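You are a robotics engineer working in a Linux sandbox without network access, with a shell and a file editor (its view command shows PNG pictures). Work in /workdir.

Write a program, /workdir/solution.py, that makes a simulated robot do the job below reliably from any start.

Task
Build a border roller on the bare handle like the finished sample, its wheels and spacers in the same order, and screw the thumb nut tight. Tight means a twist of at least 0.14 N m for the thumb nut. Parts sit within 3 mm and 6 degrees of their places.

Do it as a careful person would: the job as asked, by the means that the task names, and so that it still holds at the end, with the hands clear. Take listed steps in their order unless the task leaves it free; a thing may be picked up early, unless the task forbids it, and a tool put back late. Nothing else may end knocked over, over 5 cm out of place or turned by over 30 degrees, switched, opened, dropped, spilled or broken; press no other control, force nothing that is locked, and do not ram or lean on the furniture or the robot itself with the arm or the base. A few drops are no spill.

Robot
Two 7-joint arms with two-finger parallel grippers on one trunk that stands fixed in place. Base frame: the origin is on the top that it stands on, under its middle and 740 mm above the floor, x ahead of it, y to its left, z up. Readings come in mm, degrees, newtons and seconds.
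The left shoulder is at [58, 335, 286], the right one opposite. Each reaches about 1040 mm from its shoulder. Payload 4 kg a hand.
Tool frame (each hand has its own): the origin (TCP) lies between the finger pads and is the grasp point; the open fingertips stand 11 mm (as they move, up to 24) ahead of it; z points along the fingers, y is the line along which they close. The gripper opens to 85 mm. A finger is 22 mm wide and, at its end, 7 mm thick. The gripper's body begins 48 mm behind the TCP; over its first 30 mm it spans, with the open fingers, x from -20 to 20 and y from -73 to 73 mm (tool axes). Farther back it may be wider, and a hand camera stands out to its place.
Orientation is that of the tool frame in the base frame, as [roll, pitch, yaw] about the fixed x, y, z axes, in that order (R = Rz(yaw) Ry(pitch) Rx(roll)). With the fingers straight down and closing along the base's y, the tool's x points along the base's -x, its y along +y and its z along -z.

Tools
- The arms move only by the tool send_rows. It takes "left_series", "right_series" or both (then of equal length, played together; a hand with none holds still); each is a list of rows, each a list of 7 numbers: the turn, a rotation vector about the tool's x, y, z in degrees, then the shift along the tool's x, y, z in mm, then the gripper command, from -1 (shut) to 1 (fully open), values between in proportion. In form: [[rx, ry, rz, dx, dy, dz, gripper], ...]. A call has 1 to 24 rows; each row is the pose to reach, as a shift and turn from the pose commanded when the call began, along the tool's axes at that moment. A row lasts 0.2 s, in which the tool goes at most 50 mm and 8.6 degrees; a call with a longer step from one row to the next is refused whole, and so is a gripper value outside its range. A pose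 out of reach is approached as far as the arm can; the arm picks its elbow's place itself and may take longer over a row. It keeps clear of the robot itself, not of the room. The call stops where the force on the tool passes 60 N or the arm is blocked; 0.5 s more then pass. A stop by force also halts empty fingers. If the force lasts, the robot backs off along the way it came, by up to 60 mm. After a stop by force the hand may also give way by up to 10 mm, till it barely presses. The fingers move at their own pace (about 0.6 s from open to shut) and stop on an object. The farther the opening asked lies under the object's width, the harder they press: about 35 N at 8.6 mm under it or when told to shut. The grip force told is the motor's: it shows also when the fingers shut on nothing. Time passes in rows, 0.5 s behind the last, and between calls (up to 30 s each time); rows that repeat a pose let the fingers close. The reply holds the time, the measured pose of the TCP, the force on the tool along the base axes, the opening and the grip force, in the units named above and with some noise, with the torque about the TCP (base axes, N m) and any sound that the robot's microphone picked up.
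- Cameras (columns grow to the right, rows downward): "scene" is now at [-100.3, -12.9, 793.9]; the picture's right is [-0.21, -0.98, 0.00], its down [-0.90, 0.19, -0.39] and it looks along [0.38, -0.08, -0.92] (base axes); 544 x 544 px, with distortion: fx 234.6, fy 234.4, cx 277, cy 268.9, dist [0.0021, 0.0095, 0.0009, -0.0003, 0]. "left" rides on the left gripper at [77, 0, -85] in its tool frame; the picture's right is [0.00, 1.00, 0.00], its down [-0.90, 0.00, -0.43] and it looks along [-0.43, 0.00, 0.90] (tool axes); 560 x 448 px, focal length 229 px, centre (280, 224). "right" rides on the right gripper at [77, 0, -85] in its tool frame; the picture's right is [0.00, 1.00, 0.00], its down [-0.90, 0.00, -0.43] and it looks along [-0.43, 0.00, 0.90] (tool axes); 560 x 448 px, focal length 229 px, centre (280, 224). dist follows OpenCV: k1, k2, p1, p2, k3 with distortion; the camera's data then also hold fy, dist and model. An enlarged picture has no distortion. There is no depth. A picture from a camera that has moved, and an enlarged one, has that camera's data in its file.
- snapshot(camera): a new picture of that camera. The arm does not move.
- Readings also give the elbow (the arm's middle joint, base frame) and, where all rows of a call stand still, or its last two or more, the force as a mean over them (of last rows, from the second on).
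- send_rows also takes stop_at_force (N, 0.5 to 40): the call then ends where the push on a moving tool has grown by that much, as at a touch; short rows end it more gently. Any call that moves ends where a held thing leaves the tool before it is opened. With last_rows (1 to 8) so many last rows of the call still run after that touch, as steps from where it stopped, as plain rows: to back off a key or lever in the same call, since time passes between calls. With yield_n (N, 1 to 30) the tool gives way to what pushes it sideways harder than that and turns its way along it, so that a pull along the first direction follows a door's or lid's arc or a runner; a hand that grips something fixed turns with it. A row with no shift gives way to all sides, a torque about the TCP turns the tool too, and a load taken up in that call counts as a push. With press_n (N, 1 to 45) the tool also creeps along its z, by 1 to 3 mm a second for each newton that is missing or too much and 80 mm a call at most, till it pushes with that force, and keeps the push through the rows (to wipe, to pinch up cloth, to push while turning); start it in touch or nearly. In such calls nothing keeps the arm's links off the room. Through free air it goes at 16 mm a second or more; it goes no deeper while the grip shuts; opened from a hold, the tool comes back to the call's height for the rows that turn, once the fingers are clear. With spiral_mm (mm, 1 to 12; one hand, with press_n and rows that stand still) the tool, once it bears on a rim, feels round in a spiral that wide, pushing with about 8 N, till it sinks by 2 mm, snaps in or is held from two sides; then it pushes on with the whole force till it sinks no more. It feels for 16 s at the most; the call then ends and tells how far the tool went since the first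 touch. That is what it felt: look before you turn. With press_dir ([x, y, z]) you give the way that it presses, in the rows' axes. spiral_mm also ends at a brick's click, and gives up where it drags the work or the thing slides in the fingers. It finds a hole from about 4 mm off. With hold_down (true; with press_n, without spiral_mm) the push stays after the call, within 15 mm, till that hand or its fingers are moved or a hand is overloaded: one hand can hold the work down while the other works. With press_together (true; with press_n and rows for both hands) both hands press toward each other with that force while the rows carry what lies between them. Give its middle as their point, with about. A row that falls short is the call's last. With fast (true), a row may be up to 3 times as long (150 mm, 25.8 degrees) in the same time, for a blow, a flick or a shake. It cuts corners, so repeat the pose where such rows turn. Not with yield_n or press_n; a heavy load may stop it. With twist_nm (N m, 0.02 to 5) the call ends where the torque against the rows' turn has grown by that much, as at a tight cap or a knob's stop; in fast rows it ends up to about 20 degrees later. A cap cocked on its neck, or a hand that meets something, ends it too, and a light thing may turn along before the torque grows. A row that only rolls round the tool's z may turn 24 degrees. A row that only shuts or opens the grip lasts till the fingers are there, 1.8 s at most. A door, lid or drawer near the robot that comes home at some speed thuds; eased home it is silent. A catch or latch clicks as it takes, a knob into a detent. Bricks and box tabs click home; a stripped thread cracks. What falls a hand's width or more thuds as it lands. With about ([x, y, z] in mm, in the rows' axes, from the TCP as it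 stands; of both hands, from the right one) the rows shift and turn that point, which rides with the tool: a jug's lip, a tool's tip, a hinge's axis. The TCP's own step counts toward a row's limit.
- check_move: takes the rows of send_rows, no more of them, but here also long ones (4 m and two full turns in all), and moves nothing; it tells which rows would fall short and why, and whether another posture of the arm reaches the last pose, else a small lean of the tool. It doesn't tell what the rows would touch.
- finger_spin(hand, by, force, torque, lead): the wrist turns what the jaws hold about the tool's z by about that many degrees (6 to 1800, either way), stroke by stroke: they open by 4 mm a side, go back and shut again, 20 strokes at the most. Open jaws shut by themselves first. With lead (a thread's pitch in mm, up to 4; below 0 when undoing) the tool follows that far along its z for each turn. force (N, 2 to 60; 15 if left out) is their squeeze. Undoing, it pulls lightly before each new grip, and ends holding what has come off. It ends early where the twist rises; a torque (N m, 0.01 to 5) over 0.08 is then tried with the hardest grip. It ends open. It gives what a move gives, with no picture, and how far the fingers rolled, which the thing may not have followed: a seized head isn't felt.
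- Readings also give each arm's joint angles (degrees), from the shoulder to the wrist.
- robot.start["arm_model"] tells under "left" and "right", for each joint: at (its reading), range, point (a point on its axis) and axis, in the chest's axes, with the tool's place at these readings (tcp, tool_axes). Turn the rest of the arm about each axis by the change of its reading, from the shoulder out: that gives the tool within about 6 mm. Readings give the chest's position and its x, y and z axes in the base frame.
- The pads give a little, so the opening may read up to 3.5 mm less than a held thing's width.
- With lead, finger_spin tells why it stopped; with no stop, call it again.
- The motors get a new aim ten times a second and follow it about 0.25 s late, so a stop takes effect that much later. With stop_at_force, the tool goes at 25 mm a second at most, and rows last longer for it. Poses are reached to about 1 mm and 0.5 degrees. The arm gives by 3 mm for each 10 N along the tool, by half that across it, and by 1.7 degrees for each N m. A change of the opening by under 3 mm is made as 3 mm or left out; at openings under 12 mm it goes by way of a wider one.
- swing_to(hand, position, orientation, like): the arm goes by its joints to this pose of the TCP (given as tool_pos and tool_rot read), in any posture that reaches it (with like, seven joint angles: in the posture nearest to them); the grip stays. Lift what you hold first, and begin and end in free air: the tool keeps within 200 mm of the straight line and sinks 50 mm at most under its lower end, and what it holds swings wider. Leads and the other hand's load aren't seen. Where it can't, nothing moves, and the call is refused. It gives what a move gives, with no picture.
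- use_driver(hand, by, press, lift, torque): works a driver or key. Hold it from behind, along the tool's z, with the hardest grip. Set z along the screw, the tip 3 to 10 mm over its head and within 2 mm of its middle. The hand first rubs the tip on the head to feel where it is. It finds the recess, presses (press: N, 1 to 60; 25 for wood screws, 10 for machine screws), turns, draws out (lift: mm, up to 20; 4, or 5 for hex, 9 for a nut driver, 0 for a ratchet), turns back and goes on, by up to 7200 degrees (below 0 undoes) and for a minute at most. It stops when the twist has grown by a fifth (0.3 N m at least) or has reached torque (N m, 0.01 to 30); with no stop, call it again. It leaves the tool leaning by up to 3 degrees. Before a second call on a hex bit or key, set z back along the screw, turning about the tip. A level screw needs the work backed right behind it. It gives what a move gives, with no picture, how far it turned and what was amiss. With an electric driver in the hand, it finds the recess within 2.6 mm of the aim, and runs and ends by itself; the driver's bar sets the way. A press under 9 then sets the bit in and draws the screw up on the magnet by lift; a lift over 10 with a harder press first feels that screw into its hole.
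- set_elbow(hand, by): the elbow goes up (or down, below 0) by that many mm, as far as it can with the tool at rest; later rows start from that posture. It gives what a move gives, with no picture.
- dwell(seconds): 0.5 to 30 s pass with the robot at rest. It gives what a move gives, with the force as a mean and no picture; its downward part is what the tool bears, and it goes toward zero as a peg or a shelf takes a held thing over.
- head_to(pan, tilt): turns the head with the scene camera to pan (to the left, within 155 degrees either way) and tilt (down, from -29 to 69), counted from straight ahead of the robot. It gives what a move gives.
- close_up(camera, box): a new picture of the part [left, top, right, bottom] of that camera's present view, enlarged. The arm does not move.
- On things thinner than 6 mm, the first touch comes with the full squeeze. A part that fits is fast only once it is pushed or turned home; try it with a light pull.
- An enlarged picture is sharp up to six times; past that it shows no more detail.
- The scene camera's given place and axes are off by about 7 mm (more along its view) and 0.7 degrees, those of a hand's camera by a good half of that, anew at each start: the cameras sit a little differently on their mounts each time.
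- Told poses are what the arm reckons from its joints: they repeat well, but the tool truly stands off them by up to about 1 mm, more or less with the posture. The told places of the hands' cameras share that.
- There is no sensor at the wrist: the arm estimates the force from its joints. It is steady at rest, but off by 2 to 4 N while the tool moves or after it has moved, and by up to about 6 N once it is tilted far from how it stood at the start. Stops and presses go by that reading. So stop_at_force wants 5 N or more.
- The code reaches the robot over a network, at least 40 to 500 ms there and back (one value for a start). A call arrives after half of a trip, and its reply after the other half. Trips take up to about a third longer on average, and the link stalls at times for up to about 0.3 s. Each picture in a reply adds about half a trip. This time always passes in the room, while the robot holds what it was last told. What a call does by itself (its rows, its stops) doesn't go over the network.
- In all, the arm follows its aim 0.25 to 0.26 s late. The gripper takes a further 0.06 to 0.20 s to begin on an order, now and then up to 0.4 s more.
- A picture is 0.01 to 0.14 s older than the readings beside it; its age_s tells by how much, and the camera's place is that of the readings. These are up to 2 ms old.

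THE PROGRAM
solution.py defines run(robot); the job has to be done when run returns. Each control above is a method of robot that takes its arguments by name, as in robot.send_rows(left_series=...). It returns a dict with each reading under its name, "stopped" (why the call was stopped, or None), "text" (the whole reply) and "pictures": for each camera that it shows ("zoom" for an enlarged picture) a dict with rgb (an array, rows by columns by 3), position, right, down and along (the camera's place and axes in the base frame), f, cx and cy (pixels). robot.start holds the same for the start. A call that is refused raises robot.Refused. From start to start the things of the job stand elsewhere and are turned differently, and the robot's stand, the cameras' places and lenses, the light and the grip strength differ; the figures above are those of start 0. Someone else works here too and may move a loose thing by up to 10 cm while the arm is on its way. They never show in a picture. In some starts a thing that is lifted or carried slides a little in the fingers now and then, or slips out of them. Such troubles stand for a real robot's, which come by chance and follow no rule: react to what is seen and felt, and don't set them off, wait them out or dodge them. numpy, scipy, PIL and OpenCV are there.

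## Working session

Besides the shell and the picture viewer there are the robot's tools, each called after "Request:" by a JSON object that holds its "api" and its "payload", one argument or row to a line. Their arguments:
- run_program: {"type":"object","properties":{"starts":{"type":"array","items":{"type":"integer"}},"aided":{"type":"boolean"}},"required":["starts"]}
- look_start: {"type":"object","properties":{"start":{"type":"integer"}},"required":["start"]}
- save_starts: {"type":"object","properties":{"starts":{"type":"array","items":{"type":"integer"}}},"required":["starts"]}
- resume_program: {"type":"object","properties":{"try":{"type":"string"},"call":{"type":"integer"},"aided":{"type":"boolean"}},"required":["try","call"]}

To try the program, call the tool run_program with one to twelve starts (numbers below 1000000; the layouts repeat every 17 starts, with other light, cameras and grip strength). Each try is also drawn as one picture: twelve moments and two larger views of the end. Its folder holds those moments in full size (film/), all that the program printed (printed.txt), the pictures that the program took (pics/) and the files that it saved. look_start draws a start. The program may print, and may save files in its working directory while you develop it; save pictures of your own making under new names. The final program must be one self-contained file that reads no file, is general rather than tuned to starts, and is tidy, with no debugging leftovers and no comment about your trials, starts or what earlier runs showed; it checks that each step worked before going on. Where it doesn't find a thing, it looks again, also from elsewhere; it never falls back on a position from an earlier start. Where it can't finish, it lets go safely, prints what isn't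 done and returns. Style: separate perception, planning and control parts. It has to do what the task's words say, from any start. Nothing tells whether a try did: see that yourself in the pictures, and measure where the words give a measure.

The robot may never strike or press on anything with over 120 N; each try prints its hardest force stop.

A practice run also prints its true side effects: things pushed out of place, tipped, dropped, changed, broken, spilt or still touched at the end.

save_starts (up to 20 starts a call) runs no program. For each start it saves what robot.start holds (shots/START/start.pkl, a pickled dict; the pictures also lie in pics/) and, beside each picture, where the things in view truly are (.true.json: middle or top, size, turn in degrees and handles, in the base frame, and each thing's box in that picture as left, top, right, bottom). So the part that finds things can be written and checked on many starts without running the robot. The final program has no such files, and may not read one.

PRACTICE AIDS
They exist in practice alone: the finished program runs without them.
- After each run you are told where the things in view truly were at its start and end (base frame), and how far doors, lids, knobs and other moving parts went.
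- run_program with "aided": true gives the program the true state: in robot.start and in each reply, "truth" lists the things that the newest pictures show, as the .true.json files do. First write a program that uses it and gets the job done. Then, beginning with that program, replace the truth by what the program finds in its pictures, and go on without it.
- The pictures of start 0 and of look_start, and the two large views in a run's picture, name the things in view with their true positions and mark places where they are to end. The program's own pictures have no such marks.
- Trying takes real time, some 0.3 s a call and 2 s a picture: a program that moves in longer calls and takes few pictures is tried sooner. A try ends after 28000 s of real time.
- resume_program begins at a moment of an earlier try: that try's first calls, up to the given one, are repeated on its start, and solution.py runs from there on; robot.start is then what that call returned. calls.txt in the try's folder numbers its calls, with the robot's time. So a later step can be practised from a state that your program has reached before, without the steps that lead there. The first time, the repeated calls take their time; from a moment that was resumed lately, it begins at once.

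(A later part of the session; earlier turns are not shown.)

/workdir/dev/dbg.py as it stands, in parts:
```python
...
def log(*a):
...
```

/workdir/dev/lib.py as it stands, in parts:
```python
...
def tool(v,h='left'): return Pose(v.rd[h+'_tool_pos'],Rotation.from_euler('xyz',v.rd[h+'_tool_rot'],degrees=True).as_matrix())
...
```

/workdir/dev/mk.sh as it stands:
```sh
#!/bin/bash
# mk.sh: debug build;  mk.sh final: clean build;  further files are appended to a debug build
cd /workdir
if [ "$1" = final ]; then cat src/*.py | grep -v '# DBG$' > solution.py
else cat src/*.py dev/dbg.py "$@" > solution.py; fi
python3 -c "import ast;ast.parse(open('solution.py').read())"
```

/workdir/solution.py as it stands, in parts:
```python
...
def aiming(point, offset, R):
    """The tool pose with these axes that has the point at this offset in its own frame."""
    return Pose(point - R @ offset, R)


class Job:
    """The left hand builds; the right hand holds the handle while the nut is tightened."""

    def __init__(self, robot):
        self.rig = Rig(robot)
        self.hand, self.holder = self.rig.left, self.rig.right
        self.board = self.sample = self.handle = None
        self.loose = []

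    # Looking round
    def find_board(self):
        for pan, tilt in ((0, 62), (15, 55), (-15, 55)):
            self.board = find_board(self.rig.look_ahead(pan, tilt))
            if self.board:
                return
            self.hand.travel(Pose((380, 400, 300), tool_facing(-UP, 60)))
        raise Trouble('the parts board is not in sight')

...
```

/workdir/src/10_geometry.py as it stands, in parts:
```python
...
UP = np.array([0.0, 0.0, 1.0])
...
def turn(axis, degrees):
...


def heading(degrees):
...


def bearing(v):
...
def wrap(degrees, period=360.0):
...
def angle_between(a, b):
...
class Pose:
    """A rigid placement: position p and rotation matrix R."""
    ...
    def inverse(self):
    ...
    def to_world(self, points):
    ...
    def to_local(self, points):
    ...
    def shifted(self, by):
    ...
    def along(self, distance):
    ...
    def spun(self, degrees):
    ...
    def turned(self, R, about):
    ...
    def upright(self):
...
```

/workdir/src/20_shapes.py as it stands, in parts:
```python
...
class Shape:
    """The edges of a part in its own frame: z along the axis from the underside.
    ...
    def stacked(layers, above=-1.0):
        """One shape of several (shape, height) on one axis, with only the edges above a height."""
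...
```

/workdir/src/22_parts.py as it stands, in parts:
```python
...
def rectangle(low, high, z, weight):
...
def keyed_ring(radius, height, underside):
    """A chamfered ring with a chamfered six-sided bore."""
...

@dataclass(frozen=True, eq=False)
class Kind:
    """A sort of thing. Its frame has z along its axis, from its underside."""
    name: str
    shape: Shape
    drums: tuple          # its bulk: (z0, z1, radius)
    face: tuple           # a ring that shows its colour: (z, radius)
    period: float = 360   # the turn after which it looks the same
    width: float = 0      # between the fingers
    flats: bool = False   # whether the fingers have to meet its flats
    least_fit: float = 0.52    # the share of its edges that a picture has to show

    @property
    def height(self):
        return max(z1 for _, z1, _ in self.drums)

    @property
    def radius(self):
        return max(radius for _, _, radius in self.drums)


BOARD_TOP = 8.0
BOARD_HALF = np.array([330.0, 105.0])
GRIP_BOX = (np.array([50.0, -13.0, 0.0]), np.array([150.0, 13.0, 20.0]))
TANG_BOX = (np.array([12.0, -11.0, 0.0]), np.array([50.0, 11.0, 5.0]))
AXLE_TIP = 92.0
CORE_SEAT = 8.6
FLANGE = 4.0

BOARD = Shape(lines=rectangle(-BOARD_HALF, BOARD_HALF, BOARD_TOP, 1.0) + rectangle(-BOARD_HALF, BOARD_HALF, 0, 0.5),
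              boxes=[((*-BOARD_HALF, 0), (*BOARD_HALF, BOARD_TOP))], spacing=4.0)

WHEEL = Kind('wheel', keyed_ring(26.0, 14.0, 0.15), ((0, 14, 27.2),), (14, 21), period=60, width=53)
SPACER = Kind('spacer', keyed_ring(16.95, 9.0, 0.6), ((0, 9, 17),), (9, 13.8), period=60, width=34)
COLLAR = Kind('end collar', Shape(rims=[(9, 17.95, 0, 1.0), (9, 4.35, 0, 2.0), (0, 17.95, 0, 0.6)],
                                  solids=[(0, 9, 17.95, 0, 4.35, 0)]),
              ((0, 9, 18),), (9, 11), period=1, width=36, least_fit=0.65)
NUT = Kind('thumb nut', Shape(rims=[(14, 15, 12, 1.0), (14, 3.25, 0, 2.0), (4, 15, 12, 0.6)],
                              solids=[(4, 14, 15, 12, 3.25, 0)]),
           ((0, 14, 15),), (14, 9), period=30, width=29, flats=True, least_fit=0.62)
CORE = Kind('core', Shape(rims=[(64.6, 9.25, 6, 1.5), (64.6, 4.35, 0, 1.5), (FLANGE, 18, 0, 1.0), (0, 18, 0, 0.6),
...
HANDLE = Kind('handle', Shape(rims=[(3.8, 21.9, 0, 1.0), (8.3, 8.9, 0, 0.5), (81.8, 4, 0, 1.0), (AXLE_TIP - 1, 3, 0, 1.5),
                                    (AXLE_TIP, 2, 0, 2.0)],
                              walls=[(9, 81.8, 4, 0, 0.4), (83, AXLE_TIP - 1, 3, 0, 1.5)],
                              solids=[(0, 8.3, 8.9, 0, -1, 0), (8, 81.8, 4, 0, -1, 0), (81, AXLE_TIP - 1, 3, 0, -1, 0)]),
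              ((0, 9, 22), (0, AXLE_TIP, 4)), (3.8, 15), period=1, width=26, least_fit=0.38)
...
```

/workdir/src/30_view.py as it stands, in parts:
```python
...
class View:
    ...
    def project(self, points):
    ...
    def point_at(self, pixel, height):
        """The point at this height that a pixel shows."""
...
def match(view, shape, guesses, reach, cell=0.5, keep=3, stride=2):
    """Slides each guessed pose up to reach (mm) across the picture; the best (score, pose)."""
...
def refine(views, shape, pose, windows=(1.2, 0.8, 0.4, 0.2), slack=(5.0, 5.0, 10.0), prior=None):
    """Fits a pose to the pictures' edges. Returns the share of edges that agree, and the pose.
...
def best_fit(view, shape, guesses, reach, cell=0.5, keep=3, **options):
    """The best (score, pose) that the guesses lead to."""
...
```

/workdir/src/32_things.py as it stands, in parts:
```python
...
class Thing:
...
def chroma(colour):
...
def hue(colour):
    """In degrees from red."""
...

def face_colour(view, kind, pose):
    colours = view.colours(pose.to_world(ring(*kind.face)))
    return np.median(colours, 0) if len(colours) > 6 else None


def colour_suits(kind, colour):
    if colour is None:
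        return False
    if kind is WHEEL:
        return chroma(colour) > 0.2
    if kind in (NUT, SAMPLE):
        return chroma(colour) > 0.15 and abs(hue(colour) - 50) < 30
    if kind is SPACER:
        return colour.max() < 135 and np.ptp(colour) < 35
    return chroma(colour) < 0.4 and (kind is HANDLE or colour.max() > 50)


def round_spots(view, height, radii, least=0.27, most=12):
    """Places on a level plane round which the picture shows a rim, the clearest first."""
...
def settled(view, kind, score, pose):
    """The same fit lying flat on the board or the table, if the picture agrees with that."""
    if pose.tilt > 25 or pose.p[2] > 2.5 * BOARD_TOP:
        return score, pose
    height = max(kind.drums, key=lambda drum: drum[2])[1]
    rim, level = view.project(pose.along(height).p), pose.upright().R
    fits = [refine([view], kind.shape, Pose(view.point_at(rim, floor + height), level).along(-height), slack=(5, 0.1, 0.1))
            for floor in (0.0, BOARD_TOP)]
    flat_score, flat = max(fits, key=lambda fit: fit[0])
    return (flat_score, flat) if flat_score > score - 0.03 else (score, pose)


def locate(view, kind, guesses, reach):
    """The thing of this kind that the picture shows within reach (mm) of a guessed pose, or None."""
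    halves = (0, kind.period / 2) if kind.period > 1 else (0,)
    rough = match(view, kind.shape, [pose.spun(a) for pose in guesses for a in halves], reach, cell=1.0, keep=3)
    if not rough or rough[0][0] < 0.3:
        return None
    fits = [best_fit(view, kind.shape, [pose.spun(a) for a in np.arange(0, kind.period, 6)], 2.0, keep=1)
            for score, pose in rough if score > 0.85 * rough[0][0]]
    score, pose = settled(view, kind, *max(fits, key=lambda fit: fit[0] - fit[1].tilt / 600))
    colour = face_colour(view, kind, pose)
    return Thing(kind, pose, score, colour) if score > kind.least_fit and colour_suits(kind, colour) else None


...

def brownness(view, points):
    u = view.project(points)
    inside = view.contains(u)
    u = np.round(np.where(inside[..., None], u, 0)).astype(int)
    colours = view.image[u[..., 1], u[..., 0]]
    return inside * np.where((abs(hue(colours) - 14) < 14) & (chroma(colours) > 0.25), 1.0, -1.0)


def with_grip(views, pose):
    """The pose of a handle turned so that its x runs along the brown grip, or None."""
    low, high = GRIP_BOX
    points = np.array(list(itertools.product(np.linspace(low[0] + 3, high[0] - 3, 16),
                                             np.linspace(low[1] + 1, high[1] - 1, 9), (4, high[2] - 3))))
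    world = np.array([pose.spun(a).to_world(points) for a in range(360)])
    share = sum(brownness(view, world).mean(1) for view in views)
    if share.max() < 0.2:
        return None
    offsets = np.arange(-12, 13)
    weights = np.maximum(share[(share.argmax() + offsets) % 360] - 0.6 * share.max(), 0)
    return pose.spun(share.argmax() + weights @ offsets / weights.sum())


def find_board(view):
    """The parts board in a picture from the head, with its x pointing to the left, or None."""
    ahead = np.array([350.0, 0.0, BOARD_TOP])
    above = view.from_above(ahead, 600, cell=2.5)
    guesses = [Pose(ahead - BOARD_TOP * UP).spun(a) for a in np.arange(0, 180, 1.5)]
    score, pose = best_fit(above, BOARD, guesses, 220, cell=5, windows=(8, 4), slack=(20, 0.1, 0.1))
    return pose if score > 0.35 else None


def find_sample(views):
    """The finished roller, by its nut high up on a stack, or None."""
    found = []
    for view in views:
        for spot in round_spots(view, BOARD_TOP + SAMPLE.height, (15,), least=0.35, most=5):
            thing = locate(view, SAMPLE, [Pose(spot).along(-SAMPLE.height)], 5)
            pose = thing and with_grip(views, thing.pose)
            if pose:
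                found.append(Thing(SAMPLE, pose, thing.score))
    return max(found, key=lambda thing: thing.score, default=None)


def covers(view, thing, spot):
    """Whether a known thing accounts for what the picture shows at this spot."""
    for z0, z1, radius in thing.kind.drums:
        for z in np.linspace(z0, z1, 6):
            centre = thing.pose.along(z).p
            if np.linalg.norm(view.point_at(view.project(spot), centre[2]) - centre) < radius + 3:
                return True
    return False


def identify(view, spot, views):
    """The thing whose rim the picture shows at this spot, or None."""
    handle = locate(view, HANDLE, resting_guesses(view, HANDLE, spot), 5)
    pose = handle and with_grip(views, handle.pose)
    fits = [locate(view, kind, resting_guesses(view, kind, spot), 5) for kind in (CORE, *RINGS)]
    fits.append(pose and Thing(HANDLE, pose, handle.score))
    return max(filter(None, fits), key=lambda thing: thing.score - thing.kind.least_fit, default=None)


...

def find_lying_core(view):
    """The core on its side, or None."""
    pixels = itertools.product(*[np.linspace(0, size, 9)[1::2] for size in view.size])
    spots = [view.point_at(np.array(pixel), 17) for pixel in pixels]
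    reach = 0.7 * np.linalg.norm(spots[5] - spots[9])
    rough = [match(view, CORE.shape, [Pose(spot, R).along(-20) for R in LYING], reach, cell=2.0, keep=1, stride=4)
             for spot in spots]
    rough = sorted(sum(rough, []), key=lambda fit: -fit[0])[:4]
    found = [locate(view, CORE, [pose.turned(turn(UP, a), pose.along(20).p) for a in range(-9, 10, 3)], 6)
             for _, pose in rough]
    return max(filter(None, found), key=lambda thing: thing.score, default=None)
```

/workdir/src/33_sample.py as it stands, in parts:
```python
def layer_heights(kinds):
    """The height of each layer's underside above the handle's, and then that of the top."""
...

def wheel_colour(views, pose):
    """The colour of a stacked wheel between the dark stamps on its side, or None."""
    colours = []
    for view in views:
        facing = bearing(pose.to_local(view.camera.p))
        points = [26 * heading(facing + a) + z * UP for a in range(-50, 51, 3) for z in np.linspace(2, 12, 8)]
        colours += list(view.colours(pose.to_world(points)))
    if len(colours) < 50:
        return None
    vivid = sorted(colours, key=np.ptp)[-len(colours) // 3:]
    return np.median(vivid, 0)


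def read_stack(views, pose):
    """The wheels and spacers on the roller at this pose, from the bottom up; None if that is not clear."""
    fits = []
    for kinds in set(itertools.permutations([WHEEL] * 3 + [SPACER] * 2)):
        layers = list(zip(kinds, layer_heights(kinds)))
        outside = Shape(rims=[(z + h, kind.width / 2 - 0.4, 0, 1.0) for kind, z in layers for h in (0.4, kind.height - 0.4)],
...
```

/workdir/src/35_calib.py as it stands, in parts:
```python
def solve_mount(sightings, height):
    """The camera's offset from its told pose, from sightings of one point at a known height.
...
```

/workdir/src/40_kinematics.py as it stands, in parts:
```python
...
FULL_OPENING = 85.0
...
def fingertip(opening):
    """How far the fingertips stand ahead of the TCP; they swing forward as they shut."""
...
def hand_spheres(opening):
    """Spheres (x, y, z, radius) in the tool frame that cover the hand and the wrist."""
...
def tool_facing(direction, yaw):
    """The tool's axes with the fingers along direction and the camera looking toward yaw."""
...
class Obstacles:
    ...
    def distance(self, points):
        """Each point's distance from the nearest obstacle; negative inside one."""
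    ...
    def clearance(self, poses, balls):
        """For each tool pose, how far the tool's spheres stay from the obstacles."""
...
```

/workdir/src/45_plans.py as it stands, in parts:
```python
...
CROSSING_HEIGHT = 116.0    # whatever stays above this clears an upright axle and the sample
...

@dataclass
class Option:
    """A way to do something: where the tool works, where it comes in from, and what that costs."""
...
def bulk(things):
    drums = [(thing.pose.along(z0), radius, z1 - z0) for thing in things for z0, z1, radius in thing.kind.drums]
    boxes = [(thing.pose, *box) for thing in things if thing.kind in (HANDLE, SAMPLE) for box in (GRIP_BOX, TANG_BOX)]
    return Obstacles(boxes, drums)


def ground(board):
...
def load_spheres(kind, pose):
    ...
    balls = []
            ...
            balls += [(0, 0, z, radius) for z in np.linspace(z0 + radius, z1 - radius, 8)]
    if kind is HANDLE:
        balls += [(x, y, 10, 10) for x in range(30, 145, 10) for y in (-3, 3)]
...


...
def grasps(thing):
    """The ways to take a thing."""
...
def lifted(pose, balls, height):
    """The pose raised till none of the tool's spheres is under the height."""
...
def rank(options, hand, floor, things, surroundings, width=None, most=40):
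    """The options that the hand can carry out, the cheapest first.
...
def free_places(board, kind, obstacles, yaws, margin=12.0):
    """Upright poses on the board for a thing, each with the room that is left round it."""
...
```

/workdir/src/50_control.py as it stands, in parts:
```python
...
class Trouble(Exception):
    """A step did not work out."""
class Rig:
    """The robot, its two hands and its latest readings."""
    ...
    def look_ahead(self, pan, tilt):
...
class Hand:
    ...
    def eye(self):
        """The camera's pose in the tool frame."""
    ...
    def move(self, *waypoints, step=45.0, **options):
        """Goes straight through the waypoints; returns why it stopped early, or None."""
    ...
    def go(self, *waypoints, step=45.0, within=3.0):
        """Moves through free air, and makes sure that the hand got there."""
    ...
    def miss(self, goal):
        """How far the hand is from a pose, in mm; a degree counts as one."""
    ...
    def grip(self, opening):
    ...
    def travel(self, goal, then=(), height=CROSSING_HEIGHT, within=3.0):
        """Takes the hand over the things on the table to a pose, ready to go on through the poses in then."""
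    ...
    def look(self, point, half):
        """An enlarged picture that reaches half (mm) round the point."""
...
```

View /workdir/dev/m.png

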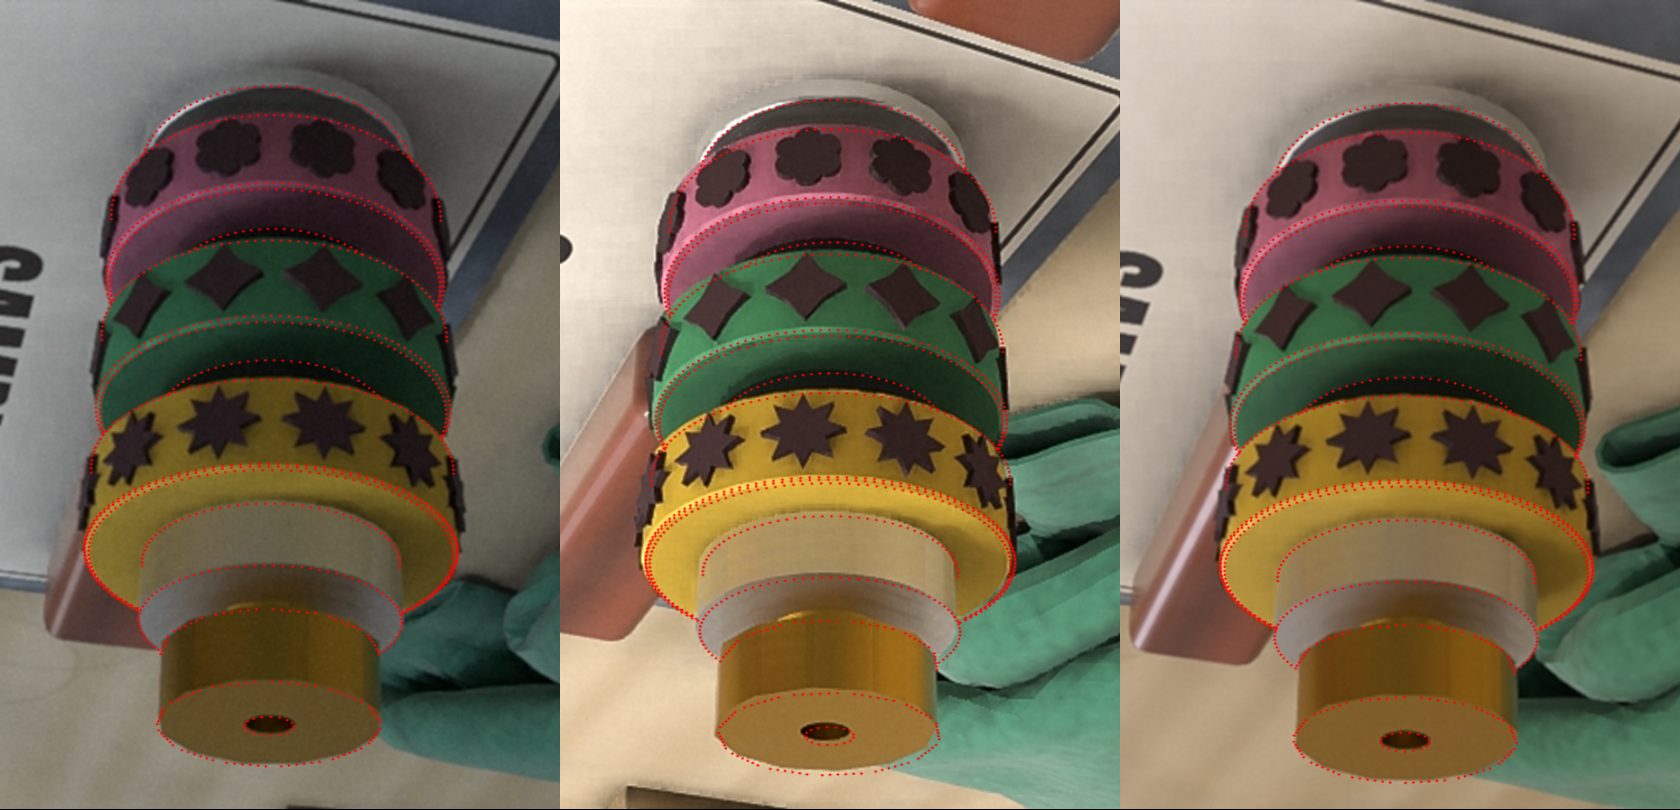

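```bash
cd /workdir; python3 - <<'E'
s=open('src/22_parts.py').read()
head=s[:s.index("@dataclass")]
s=head+'''@dataclass(frozen=True, eq=False)
class Kind:
    """A sort of thing. Its frame has z along its axis, from its underside."""
    name: str
    shape: Shape
    drums: tuple               # its bulk, as cylinders (z0, z1, radius)
    rim: tuple                 # the circle by which it is spotted: (z, radius)
    face: tuple = None         # a circle that shows its colour: (z, radius)
    period: float = 1          # the turn after which it looks the same
    width: float = 0           # between the fingers
    flats: bool = False        # the fingers have to meet its flats
    has_grip: bool = False     # a wooden grip runs along its x
    least_fit: float = 0.52    # the share of its edges that a picture has to show

    @property
    def height(self):
        return max(z1 for _, z1, _ in self.drums)


BOARD_TOP = 8.0
BOARD_HALF = np.array([330.0, 105.0])
GRIP_BOX = (np.array([50.0, -13.0, 0.0]), np.array([150.0, 13.0, 20.0]))
TANG_BOX = (np.array([12.0, -11.0, 0.0]), np.array([50.0, 11.0, 5.0]))
AXLE_TIP = 92.0
CORE_SEAT = 8.6
CORE_LENGTH = 64.6
FLANGE = 4.0

BOARD = Shape(lines=rectangle(-BOARD_HALF, BOARD_HALF, BOARD_TOP, 1.0) + rectangle(-BOARD_HALF, BOARD_HALF, 0, 0.5),
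              boxes=[((*-BOARD_HALF, 0), (*BOARD_HALF, BOARD_TOP))], spacing=4.0)
AXLE = Shape(rims=[(3.8, 21.9, 0, 1.0), (8.3, 8.9, 0, 0.5), (81.8, 4, 0, 1.0), (AXLE_TIP - 1, 3, 0, 1.5), (AXLE_TIP, 2, 0, 2.0)],
             walls=[(9, 81.8, 4, 0, 0.4), (83, AXLE_TIP - 1, 3, 0, 1.5)],
             solids=[(0, 8.3, 8.9, 0, -1, 0), (8, 81.8, 4, 0, -1, 0), (81, AXLE_TIP - 1, 3, 0, -1, 0)])

WHEEL = Kind('wheel', keyed_ring(26.0, 14.0, 0.15), ((0, 14, 27.2),), rim=(14, 26), face=(14, 21), period=60, width=53)
SPACER = Kind('spacer', keyed_ring(16.95, 9.0, 0.6), ((0, 9, 17),), rim=(9, 17), face=(9, 13.8), period=60, width=34)
COLLAR = Kind('end collar',
              Shape(rims=[(9, 17.95, 0, 1.0), (9, 4.35, 0, 2.0), (0, 17.95, 0, 0.6)], solids=[(0, 9, 17.95, 0, 4.35, 0)]),
              ((0, 9, 18),), rim=(9, 18), face=(9, 11), width=36, least_fit=0.62)
NUT = Kind('thumb nut',
           Shape(rims=[(14, 15, 12, 1.0), (14, 3.25, 0, 2.0), (4, 15, 12, 0.6)], solids=[(4, 14, 15, 12, 3.25, 0)]),
           ((0, 14, 15),), rim=(14, 15), face=(14, 9), period=30, width=29, flats=True, least_fit=0.6)
CORE = Kind('core',
            Shape(rims=[(CORE_LENGTH, 9.25, 6, 1.5), (CORE_LENGTH, 4.35, 0, 1.5), (FLANGE, 18, 0, 1.0), (0, 18, 0, 0.6),
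                        (0, 4.35, 0, 1.0), (FLANGE, 9.25, 6, 0.3)],
                  walls=[(FLANGE, CORE_LENGTH, 9.25, 6, 0.3)],
                  solids=[(0, FLANGE, 18, 0, 4.35, 0), (3, CORE_LENGTH, 9.25, 6, 4.35, 0)]),
            ((0, FLANGE, 18), (0, CORE_LENGTH, 9.3)), rim=(FLANGE, 18), face=(CORE_LENGTH, 6.3), period=60, width=16,
            flats=True, least_fit=0.6)
SAMPLE = Kind('sample',
              Shape(rims=[(97, 15, 12, 1.5), (97, 3.25, 0, 2.0), (87, 15, 12, 0.5), (82.4, 17.95, 0, 0.7),
                          (73.4, 17.95, 0, 0.7), (72.4, 26, 0, 0.4)],
                    solids=[(87, 97, 15, 12, 3.25, 0), (73.4, 82.4, 17.95, 0, -1, 0)]),
              ((0, 73, 27.2), (0, 97, 18)), rim=(97, 15), face=(97, 9), period=30, has_grip=True)
PARTS = (CORE, WHEEL, SPACER, COLLAR, NUT)


def seats(kinds):
    """The height above the handle's underside at which each of these parts sits, when stacked in turn."""
    heights, z = [], CORE_SEAT
    for kind in kinds:
        if kind is COLLAR:
            z = max(z, CORE_SEAT + CORE_LENGTH)
        heights.append(z)
        z += FLANGE if kind is CORE else kind.height + 0.1
    return heights


def roller(kinds, above=-1.0):
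    """The handle with these parts on it, as a kind of thing; its shape has the edges above a height."""
    layers = list(zip(kinds, seats(kinds)))
    drums = [(0, CORE_SEAT, 22), (0, AXLE_TIP, 4)] + [(z + z0, z + z1, r) for kind, z in layers for z0, z1, r in kind.drums]
    rim = max([(3.8, 22)] + [(z + kind.rim[0], kind.rim[1]) for kind, z in layers if kind is WHEEL])
    shape = Shape.stacked([(AXLE, 0)] + [(kind.shape, z) for kind, z in layers], above)
    return Kind('handle', shape, tuple(drums), rim, period=60 if kinds else 1, width=26, has_grip=True, least_fit=0.38)


'''
open('src/22_parts.py','w').write(s)

s=open('src/32_things.py').read()
s=s.replace('''def face_colour(view, kind, pose):
    colours''','''def face_colour(view, kind, pose):
    if kind.face is None:
        return None
    colours''')
s=s.replace('''    if colour is None:
        return False
    if kind is WHEEL''','''    if colour is None:
        return kind.face is None
    if kind is WHEEL''')
s=s.replace("chroma(colour) < 0.4 and (kind is HANDLE or colour.max() > 50)","chroma(colour) < 0.4 and colour.max() > 50")
s=s.replace("    height = max(kind.drums, key=lambda drum: drum[2])[1]\n","    height = kind.rim[0]\n")
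old=s[s.index("def locate("):s.index("def brownness")]
new='''def rough_fits(view, kind, guesses, reach):
    halves = (0, kind.period / 2) if kind.period > 1 else (0,)
    return match(view, kind.shape, [pose.spun(a) for pose in guesses for a in halves], reach, cell=1.0, keep=3)


def confirm(view, kind, rough):
    """The thing that the rough fits lead to, if it holds up; else None."""
    fits = [best_fit(view, kind.shape, [pose.spun(a) for a in np.arange(0, kind.period, 6)], 2.0, keep=1)
            for score, pose in rough if score > max(0.9 * rough[0][0], 0.25)]
    if not fits:
        return None
    score, pose = settled(view, kind, *max(fits, key=lambda fit: fit[0] - fit[1].tilt / 600))
    colour = face_colour(view, kind, pose)
    return Thing(kind, pose, score, colour) if score > kind.least_fit and colour_suits(kind, colour) else None


def locate(view, kind, guesses, reach):
    """The thing of this kind that the picture shows within reach (mm) of a guessed pose, or None."""
    return confirm(view, kind, rough_fits(view, kind, guesses, reach))


def resting_guesses(kind, centre):
    """Poses in which a thing could rest with the middle of its rim at this point: flat, or on an edge."""
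    tilts = (4,) if kind.has_grip else (7, 14) if kind is CORE else (15, 30)
    attitudes = [np.eye(3)] + [turn(heading(a), tilt) for tilt in tilts for a in range(0, 360, 45)]
    return [Pose(centre, R).along(-kind.rim[0]) for R in attitudes]


def locate_again(view, thing, reach):
    """A known thing as the picture shows it now, or None."""
    kind, pose = thing.kind, thing.pose
    guesses = [pose] + (resting_guesses(kind, pose.along(kind.rim[0]).p) if pose.tilt < 45 else [])
    seen = locate(view, kind, guesses, reach)
    return gripped([view], seen) if kind.has_grip else seen


'''
s=s.replace(old,new)
old=s[s.index("def with_grip("):s.index("def find_board")]
new='''def gripped(views, thing):
    """A roller with its x turned along its brown grip; None if there is no such grip."""
    if thing is None:
        return None
    low, high = GRIP_BOX
    points = np.array(list(itertools.product(np.linspace(low[0] + 3, high[0] - 3, 16),
                                             np.linspace(low[1] + 1, high[1] - 1, 9), (4, high[2] - 3))))
    world = np.array([thing.pose.spun(a).to_world(points) for a in range(360)])
    share = sum(brownness(view, world).mean(1) for view in views)
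    if share.max() < 0.2:
        return None
    offsets = np.arange(-12, 13)
    weights = np.maximum(share[(share.argmax() + offsets) % 360] - 0.6 * share.max(), 0)
    return Thing(thing.kind, thing.pose.spun(share.argmax() + weights @ offsets / weights.sum()), thing.score)


'''
s=s.replace(old,new)
old=s[s.index("def find_sample"):s.index("def covers")]
s=s.replace(old,'')
old=s[s.index("def identify"):s.index("def find_lying_core")]
new='''def best_of(things):
    return max(filter(None, things), key=lambda thing: thing.score - thing.kind.least_fit, default=None)


def find_roller(views, kind, known=()):
    """The handle or the sample, apart from the known things; or None."""
    found = []
    for view in views:
        for spot in round_spots(view, BOARD_TOP - 2 + kind.rim[0], (kind.rim[1],), least=0.3, most=4):
            if not any(covers(view, thing, spot) for thing in known):
                found.append(gripped(views, locate(view, kind, resting_guesses(kind, spot), 5)))
    return best_of(found)


def identify(view, spot):
    """The part whose rim the picture shows at this spot, or None."""
    rough = {}
    for kind in PARTS:
        centre = view.point_at(view.project(spot), BOARD_TOP - 3 + kind.rim[0])
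        rough[kind] = rough_fits(view, kind, resting_guesses(kind, centre), 5)
    best = max(fits[0][0] for fits in rough.values() if fits)
    return best_of(confirm(view, kind, fits) for kind, fits in rough.items() if fits and fits[0][0] > max(0.7 * best, 0.33))


def find_parts(views, known):
    """The parts that lie in the pictures, apart from the known things."""
    found = []
    for view in views:
        for spot in round_spots(view, BOARD_TOP + 7, (14, 16, 18, 21, 24, 26)):
            if not any(covers(view, thing, spot) for thing in known + found):
                found += filter(None, [identify(view, spot)])
    return found


'''
s=s.replace(old,new)
s=s.replace('''    return max(filter(None, found), key=lambda thing: thing.score, default=None)
''','''    return best_of(found)
''')
s+='''def locate_held(view, kind, pose):
    """The true pose of a part that should be at about this pose between the fingers: (score, pose)."""
    leans = [pose] + [pose.turned(turn(view.camera.R[:, 0], a), pose.along(kind.height - 5).p) for a in (-24, -16, -8, 8, 16, 24)]
    rough = rough_fits(view, kind, leans, 12)
    fits = [best_fit(view, kind.shape, [guess.spun(a) for a in np.arange(0, kind.period, 6)], 2.0, keep=1) for _, guess in rough]
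    return max(fits, key=lambda fit: fit[0], default=(0.0, pose))


'''
open('src/32_things.py','w').write(s)

s=open('src/33_sample.py').read()
s=s[s.index("def wheel_colour"):].replace("layers = list(zip(kinds, layer_heights(kinds)))","layers = list(zip(kinds, seats((CORE, *kinds))[1:]))")
open('src/33_sample.py','w').write(s)

s=open('src/45_plans.py').read()
s=s.replace("if thing.kind in (HANDLE, SAMPLE) for box","if thing.kind.has_grip for box").replace("if kind is HANDLE:","if kind.has_grip:")
open('src/45_plans.py','w').write(s)
E
cat > src/60_job.py <<'E'
# ----------------------------------------------------------------------------
# The job
# ----------------------------------------------------------------------------

HOLDER_REST = Pose((380, -470, 300), tool_facing(-UP, -60))
TOUCH = 7.0    # N


class Lost(Trouble):
    """A thing is not where it was last seen."""


def aiming(point, offset, R):
    """The tool pose with these axes that has the point at this offset in its own frame."""
    return Pose(point - R @ offset, R)


def same_part(thing, wanted):
    if thing.kind is not wanted.kind:
        return False
    return thing.kind is not WHEEL or abs(wrap(hue(thing.colour) - hue(wanted.colour))) < 35


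class Job:
    """The left hand builds; the right hand holds the handle while the nut is tightened."""

    def __init__(self, robot):
        self.rig = Rig(robot)
        self.hand, self.holder = self.rig.left, self.rig.right
        self.board = self.sample = self.handle = None
        self.loose = []     # the parts that lie about
        self.fitted = []    # the kinds of those on the axle, from the bottom up
        self.key = 0.0      # how the core is turned

    def things(self, but=None):
        return [thing for thing in (self.sample, self.handle, *self.loose) if thing and thing is not but]

    # Looking round

    def find_board(self):
        for pan, tilt in ((0, 62), (15, 55), (-15, 55)):
            self.board = find_board(self.rig.look_ahead(pan, tilt))
            if self.board:
                return
            self.hand.travel(Pose((380, 400, 300), tool_facing(-UP, 60)))
        raise Trouble('the parts board is not in sight')

    def overviews(self, shift=0.0):
        views = []
        for u in np.linspace(300, -320, 5):
            middle = self.board.to_world([u + shift, 30, 10])
            self.hand.travel(aiming(middle, (20, 0, 290), tool_facing(-UP, self.board.yaw)))
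            self.rig.tag = 'survey'  # DBG
            views.append(self.hand.look(middle, 145))
        return views

    def calibrate(self):
        top = self.sample.pose.along(SAMPLE.height).p
        sightings = []
        for yaw, offset in ((90, (40, 80, 190)), (0, (15, 0, 45)), (90, (15, 0, 45)), (180, (15, 0, 45)),
                            (270, (15, 0, 45)), (225, (-20, -80, 150))):
            self.hand.travel(aiming(top, offset, tool_facing(-UP, yaw)))
            self.rig.tag = 'calib'  # DBG
            view = self.hand.look(top - 8 * UP, 38)
            seen = locate(view, SAMPLE, [Pose(top).along(-SAMPLE.height)], 20)
            if seen:
                sightings.append((view.told, view.camera.to_local(seen.pose.along(SAMPLE.height).p)))
                self.hand.mount, top, miss = solve_mount(sightings, BOARD_TOP + SAMPLE.height)
        log('mount', len(sightings), self.hand.mount.p, Rotation.from_matrix(self.hand.mount.R).as_rotvec(degrees=True), top, miss)  # DBG
        self.sample.pose = Pose(top, self.sample.pose.upright().R).along(-SAMPLE.height)

    def read_sample(self):
        middle = self.sample.pose.along(45).p
        views = []
        for aside in (0, 50, -50):
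            yaw = bearing(middle - self.board.p) + aside
            self.hand.travel(aiming(middle, (-40, 0, 150), tool_facing(heading(yaw) * 0.6 - UP, yaw)))
            self.rig.tag = 'order'  # DBG
            views.append(self.hand.look(middle, 60))
            stack = read_stack(views, self.sample.pose)
            if stack:
                return stack
        raise Trouble('the order of the sample cannot be made out')

    def take_stock(self, views):
        self.handle = find_roller(views, roller(self.fitted), [self.sample])
        self.loose = []
        self.loose = find_parts(views, self.things())
        if not self.fitted and not any(thing.kind is CORE for thing in self.loose):
            self.loose += filter(None, [best_of(find_lying_core(view) for view in views)])
        log('stock', *[f'\n   {t.kind.name} {t.score:.2f} {t.middle.round(1)} t{t.pose.tilt:.0f} y{t.pose.yaw:.0f} {t.colour}' for t in self.things()])  # DBG

    def look_again(self, thing, reach):
        """Brings a thing's pose up to date; returns by how much it has changed."""
        kind = thing.kind
        self.rig.tag = 'again ' + kind.name  # DBG
        if kind.has_grip:
            view = self.hand.look(thing.pose.to_world([35, 0, 35]), 80 + reach)
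        else:
            view = self.hand.look(thing.middle, max(kind.rim[1], kind.height / 2) + 6 + reach)
        seen = locate_again(view, thing, reach)
        log('again', kind.name, seen and (round(seen.score, 2), seen.pose.p, round(seen.pose.tilt, 1), round(seen.pose.yaw, 1)))  # DBG
        if seen is None or not (kind.has_grip or same_part(seen, thing)):
            raise Lost(f'the {kind.name} is not where it was')
        change = np.linalg.norm(seen.middle - thing.middle) + angle_between(seen.pose.axis, thing.pose.axis) / 2
        thing.pose = seen.pose
        return change

    # Taking and putting

    def best(self, options, hand, width, but=None):
        ranked = rank(options, hand, ground(self.board), bulk(self.things(but)), hand.surroundings, width)
        if not ranked:
            raise Trouble(f'the {hand.name} hand has no room to work')
        log('option', round(ranked[0].cost, 1), ranked[0].pose.p, 'lean', round(180 - ranked[0].pose.tilt), 'yaw', round(wrap(ranked[0].pose.yaw + 180 - 135) + 135), 'open', ranked[0].opening)  # DBG
        return ranked[0]

    def approach(self, thing):
        """Brings the open hand to just short of a thing that it has looked at there; returns the grasp."""
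        hand = self.hand
        grasp = self.best(grasps(thing), hand, thing.kind.width)
        hand.opening = FULL_OPENING
        hand.travel(lifted(grasp.entry, hand.spheres, CROSSING_HEIGHT), then=[grasp.entry, grasp.pose])
        self.look_again(thing, 20)
        for _ in range(3):
            grasp = self.best(grasps(thing), hand, thing.kind.width)
            hand.opening = grasp.opening
            if hand.miss(grasp.entry) > 8:
                hand.travel(grasp.entry, then=[grasp.pose], height=CROSSING_HEIGHT - 10)
            held_by = thing.pose.inverse() @ grasp.pose
            before = thing.pose
            if self.look_again(thing, 10) < 4:
                thing.pose = nearest_twin(thing, before)
                grasp.pose = thing.pose @ held_by
                return grasp
        raise Lost(f'the {thing.kind.name} does not keep still')

    def pick(self, thing):
        hand, kind = self.hand, thing.kind
        grasp = self.approach(thing)
        hand.go(grasp.pose.along(-22), within=0.6)
        hand.move(grasp.pose, step=5, stop_at_force=TOUCH)
        if hand.miss(grasp.pose) > 3.5:
            hand.move(hand.pose.along(-40))
            raise Lost(f'the fingers met something on the way to the {kind.name}')
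        hand.grip(0)
        if not -5 < hand.width - kind.width < 4:
            hand.grip(grasp.opening)
            hand.move(hand.pose.along(-40))
            raise Lost(f'the fingers missed the {kind.name}')
        hand.load = Thing(kind, hand.pose.inverse() @ thing.pose, colour=thing.colour)
        log('expected in hand', hand.load.pose.p)  # DBG
        if thing in self.loose:
            self.loose.remove(thing)
            self.look_in_hand()  # DBG
        hand.go(hand.pose.shifted(12 * thing.pose.axis if thing.pose.tilt < 45 else 12 * UP), hand.pose.along(-25).shifted(15 * UP))
        self.check_load()

    def check_load(self):
        hand = self.hand
        if hand.width < hand.load.kind.width - 6:
            name, hand.load = hand.load.kind.name, None
            raise Lost(f'the {name} slipped out of the fingers')

    def look_in_hand(self):
        hand, load = self.hand, self.hand.load
        self.check_load()
        expected = hand.pose @ load.pose
        self.rig.tag = 'held ' + load.kind.name  # DBG
        view = hand.look(expected.along(load.kind.height / 2).p, max(load.kind.rim[1], load.kind.height / 2) + 10)
        view.blockers = [(FINGER, hand.pose.shifted(hand.pose.R @ [0, side * (load.kind.width / 2 + 3.5), fingertip(hand.width)]))
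                         for side in (-1, 1)]
        score, pose = locate_held(view, load.kind, expected)
        log('held', round(score, 2), (hand.pose.inverse() @ pose).p, (hand.pose.inverse() @ pose).axis * 57.3)  # DBG
        if score < 0.45:
            raise Trouble(f'the {load.kind.name} cannot be made out between the fingers')
        load.pose = hand.pose.inverse() @ pose

    def let_go(self):
        hand = self.hand
        hand.grip(hand.load.kind.width + 16)
        hand.load = None

    def put_down(self, places):
        """Sets the load down at the best of these (cost, pose) and lets go; returns it."""
        hand, load = self.hand, self.hand.load
        tools = [(cost, pose @ load.pose.inverse()) for cost, pose in places]
        choice = self.best([Option(cost, tool, tool.shifted(25 * UP), load.kind.width + 16) for cost, tool in tools],
                           hand, load.kind.width, but=self.handle if load.kind.has_grip else None)
        hand.travel(choice.entry, then=[choice.pose])
        self.check_load()
        hand.go(choice.pose.shifted(7 * UP))
        hand.move(choice.pose.shifted(-1.5 * UP), step=1.5, stop_at_force=TOUCH)
        self.let_go()
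        hand.go(hand.pose.along(-25))
        return Thing(load.kind, choice.pose @ load.pose, colour=load.colour)

    def settle_handle(self):
        """Lays the handle flat on the board with its grip toward the holding hand, unless it lies so."""
        handle = self.handle
        if handle_lies_well(self.board, handle):
            return
        places = handle_places(self.board, handle, bulk(self.things(but=handle)))
        self.pick(handle)
        self.handle = self.put_down(places)

    # Stacking

    def spindle(self):
        """Looks at the top of the axle; returns the handle's pose there, turned like the core."""
        top = roller(self.fitted, above=min(CORE_SEAT + CORE_LENGTH - 12, 60) if self.fitted else -1)
        pose = self.handle.pose.upright().spun(self.key - self.handle.pose.yaw)
        self.rig.tag = 'spindle'  # DBG
        view = self.hand.look(pose.along(75 if self.fitted else 55).p, 30)
        if self.hand.load:
            view.blockers = [(self.hand.load.kind.shape, self.hand.pose @ self.hand.load.pose)]
        score, seen = best_fit(view, top.shape, [pose.spun(a) for a in np.arange(0, top.period, 5)], 10, slack=(5, 0.2, 0.5))
        log('spindle', round(score, 2), seen.along(85).p, round(seen.tilt, 2), round(wrap(seen.yaw, 60), 1))  # DBG
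        if score < 0.4:
            raise Lost('the handle is not where it was')
        seen = seen.along(85).upright().along(-85)
        self.key = seen.yaw
        self.handle.pose = Pose(seen.p, self.handle.pose.upright().R)
        return seen, view

    def seated(self, kind):
        """Where a part of this kind is to sit next."""
        return self.handle.pose.upright().spun(self.key - self.handle.pose.yaw).along(seats([*self.fitted, kind])[-1])

    def line_up(self):
        """Brings the load exactly over the axle; returns the tool's pose with the load on its seat."""
        hand, load = self.hand, self.hand.load
        kind = load.kind
        keyed = kind in (WHEEL, SPACER)
        over_tip = self.handle.pose.p[2] + AXLE_TIP - self.seated(kind).p[2]
        tools = [self.seated(kind).spun(a) @ load.pose.inverse() for a in range(0, 360, 60 if keyed else 20)]
        tools = [released(tool, kind.width, bulk([self.handle])) for tool in tools]
        choice = self.best([Option(0, tool, tool.shifted(40 * UP), kind.width + 16) for tool in tools], hand, kind.width, but=self.handle)
        above = lifted(choice.pose, hand.spheres, CROSSING_HEIGHT - 6)
        hand.travel(above.shifted(-48 * heading(above.yaw)), then=[above, choice.pose], height=CROSSING_HEIGHT - 6)
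        self.spindle()
        self.look_in_hand()
        held = hand.pose @ load.pose
        spin = bearing(held.upright().R[:, 0]) - self.key
        home = self.seated(kind).spun(spin - wrap(spin, 60) if keyed else spin) @ load.pose.inverse()
        hand.go(home.shifted((over_tip + 9) * UP), home.shifted((over_tip + 4) * UP), within=0.25)
        return home

    def thread_on(self):
        """Lowers the load over the axle and lets it go at its seat."""
        hand, kind = self.hand, self.hand.load.kind
        home = self.line_up()
        goal = released(home, kind.width, bulk([self.handle]))
        hand.move(goal, step=3, stop_at_force=TOUCH)
        short = hand.pose.p[2] - goal.p[2]
        log('short', short, 'drop', goal.p[2] - home.p[2])  # DBG
        if short > 4:
            hand.go(lifted(hand.pose, hand.spheres, CROSSING_HEIGHT), step=10)
            raise Trouble(f'the {kind.name} did not slide on')
        self.let_go()
        hand.go(lifted(hand.pose, hand.spheres, CROSSING_HEIGHT), step=25)

    def check_seat(self, kind):
        hand = self.hand
        hand.opening = FULL_OPENING
        hand.go(aiming(self.handle.pose.along(AXLE_TIP).p, (0, 0, 45), hand.pose.R))
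        self.fitted.append(kind)
        self.handle.kind = roller(self.fitted)
        seen, _ = self.spindle()
        self.rig.tag = 'seat'  # DBG
        seat = seen.along(seats(self.fitted)[-1])
        view = hand.look(seat.along(kind.height).p, 45)
        view.blockers = [(roller(self.fitted[:-1]).shape, seen)]
        score, pose = refine([view], kind.shape, seat, slack=(0.1, 3, 0.2))
        log('seat', kind.name, round(score, 2), pose.p - seat.p)  # DBG

    def fit(self, wanted):
        thing = best_of(thing for thing in self.loose if same_part(thing, wanted))
        self.pick(thing)
        self.thread_on()
        self.check_seat(wanted.kind)

    def start_nut(self):
        hand = self.hand
        self.pick(best_of(thing for thing in self.loose if thing.kind is NUT))
        home = self.line_up()
        hand.move(home, step=1, stop_at_force=5)
        log('nut above home', hand.pose.p - home.p)  # DBG

    def build(self):
        self.holder.travel(HOLDER_REST)
        self.find_board()
        views = self.overviews()
        self.sample = find_roller(views, SAMPLE)
        self.calibrate()
        stack = self.read_sample()
        for view in views:
            view.camera = view.told @ self.hand.mount
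        self.board = refine(views, BOARD, self.board, windows=(12, 6, 3, 1.5), slack=(30, 0.1, 0.1))[1]
        log('board', self.board.p, self.board.yaw)  # DBG
        self.take_stock(views)
        self.settle_handle()
        for wanted in (Thing(CORE, None), *stack, Thing(COLLAR, None)):
            self.fit(wanted)
        self.start_nut()


def run(robot):
    Job(robot).build()
E
cat >> src/45_plans.py <<'E'
def handle_lies_well(board, handle):
    """Whether it lies flat on the board, within both hands' reach, its grip toward the right arm."""
    pose = handle.pose
    ends = board.to_local(pose.to_world([[0, 0, 0], [110, 0, 0]]))[:, :2]
    return (pose.tilt < 2 and (np.abs(ends) < BOARD_HALF - 18).all() and 270 < pose.p[0] < 470
            and -165 < pose.yaw < -75)


def handle_places(board, handle, obstacles, most=24):
    """(cost, pose) for the roomiest and nearest places where the handle would lie well."""
    places = [(np.linalg.norm(pose.p - handle.pose.p) / 100 + max(0, 45 - room) / 6
               + max(0, 80 - obstacles.distance(pose.along(20).p)) / 10, pose)
              for pose, room in free_places(board, handle.kind, obstacles, range(-160, -79, 10), margin=4)
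              if room > 8 and handle_lies_well(board, Thing(handle.kind, pose))]
    return sorted(places, key=lambda place: place[0])[:most]


def released(tool, width, obstacles):
    """The tool's pose, raised till the hand is clear of the axle and of what is on it."""
    balls = hand_spheres(width)
    poses = [tool.shifted(z * UP) for z in np.arange(0.3, 60, 0.5)]
    return poses[np.argmax(obstacles.clearance(poses, balls) > 1.2)]


def nearest_twin(thing, other):
    """Of the poses in which a thing looks the same, that nearest to another pose."""
    if thing.kind.has_grip:
        return thing.pose
    spin = bearing(thing.pose.R.T @ other.R[:, 0])
    return thing.pose.spun(spin - wrap(spin, thing.kind.period))


E
python3 - <<'E'
s=open('/workdir/src/22_parts.py').read()
s=s.replace("AXLE = Shape(","FINGER = Shape(lines=[((0, 0, 0), (0, 0, -38), 1.0)], boxes=[((-12, -4, -60), (12, 4, 0))])\nAXLE = Shape(")
open('/workdir/src/22_parts.py','w').write(s)
E
dev/mk.sh
```

```text
(no output)
```

Request:
{"api": "run_program", "payload": {
  "starts": [4],
  "aided": true
}}

```text
start 4: the program crashed; ended at 97 s after 44 calls; force stops 0; side effects: roller core is still touched; picture: runs/008_start4/film.png
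truly, at the start (base frame, mm): roller handle middle [361.0, 64.0, 54.0], turned -145.0 degrees; roller core middle [198.0, 34.0, 40.0], turned 110.0 degrees; pink pattern wheel middle [535.0, 88.0, 15.0], turned -173.0 degrees; black spacer middle [147.0, 7.0, 9.0], turned 132.0 degrees; green pattern wheel middle [211.0, -148.0, 15.0], turned 24.0 degrees; black spacer middle [597.0, 151.0, 13.0], turned 148.0 degrees; yellow pattern wheel middle [392.0, -56.0, 15.0], turned -57.0 degrees; end collar middle [100.0, -124.0, 13.0], turned 138.0 degrees; thumb nut middle [442.0, 53.0, 15.0], turned -135.0 degrees; sample roller middle [486.0, 267.0, 56.0], turned 45.0 degrees; roller parts board middle [371.0, 67.0, 4.0], turned 45.0 degrees; green t-shirt middle [416.0, 422.0, 23.0], its own corners (two of the hem, then the upper outer ends) [[493.0, 373.0, 2.0], [485.0, 464.0, 15.0], [439.0, 523.0, 11.0], [369.0, 325.0, 1.0]], the middle of its top edge [364.0, 521.0, 14.0], 24% lying open; lantern post middle [613.0, 542.0, 65.0], turned 45.0 degrees; lantern post middle [574.0, 581.0, 65.0], turned 45.0 degrees; lantern post middle [653.0, 582.0, 65.0], turned 45.0 degrees
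truly, at the end (base frame, mm): roller handle middle [361.0, 64.0, 54.0], turned -145.0 degrees; roller core middle [413.0, 101.0, 135.0], turned 110.0 degrees; pink pattern wheel middle [535.0, 88.0, 15.0], turned -173.0 degrees; black spacer middle [147.0, 7.0, 9.0], turned 132.0 degrees; green pattern wheel middle [211.0, -148.0, 15.0], turned 24.0 degrees; black spacer middle [597.0, 151.0, 13.0], turned 148.0 degrees; yellow pattern wheel middle [392.0, -56.0, 15.0], turned -57.0 degrees; end collar middle [100.0, -124.0, 13.0], turned 138.0 degrees; thumb nut middle [442.0, 53.0, 15.0], turned -135.0 degrees; roller parts board middle [371.0, 67.0, 4.0], turned 45.0 degrees; sample roller middle [486.0, 267.0, 56.0], turned 45.0 degrees; green t-shirt middle [416.0, 422.0, 23.0], its own corners (two of the hem, then the upper outer ends) [[493.0, 373.0, 2.0], [485.0, 464.0, 15.0], [439.0, 523.0, 11.0], [369.0, 325.0, 1.0]], the middle of its top edge [364.0, 521.0, 14.0], 24% lying open
Traceback (most recent call last):
  File "solution.py", line 1545, in run
    Job(robot).build()
    ~~~~~~~~~~~~~~~~^^
  File "solution.py", line 1540, in build
    self.fit(wanted)
    ~~~~~~~~^^^^^^^^
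  File "solution.py", line 1516, in fit
    self.thread_on()
    ~~~~~~~~~~~~~~^^
  File "solution.py", line 1488, in thread_on
    home = self.line_up()
  File "solution.py", line 1482, in line_up
    hand.go(home.shifted((over_tip + 9) * UP), home.shifted((over_tip + 4) * UP), within=0.25)
    ~~~~~~~^^^^^^^^^^^^^^^^^^^^^^^^^^^^^^^^^^^^^^^^^^^^^^^^^^^^^^^^^^^^^^^^^^^^^^^^^^^^^^^^^^^
  File "solution.py", line 1189, in go
    raise Trouble(f'the {self.name} hand fell short of its goal')
<run_path>.Trouble: the left hand fell short of its goal
```

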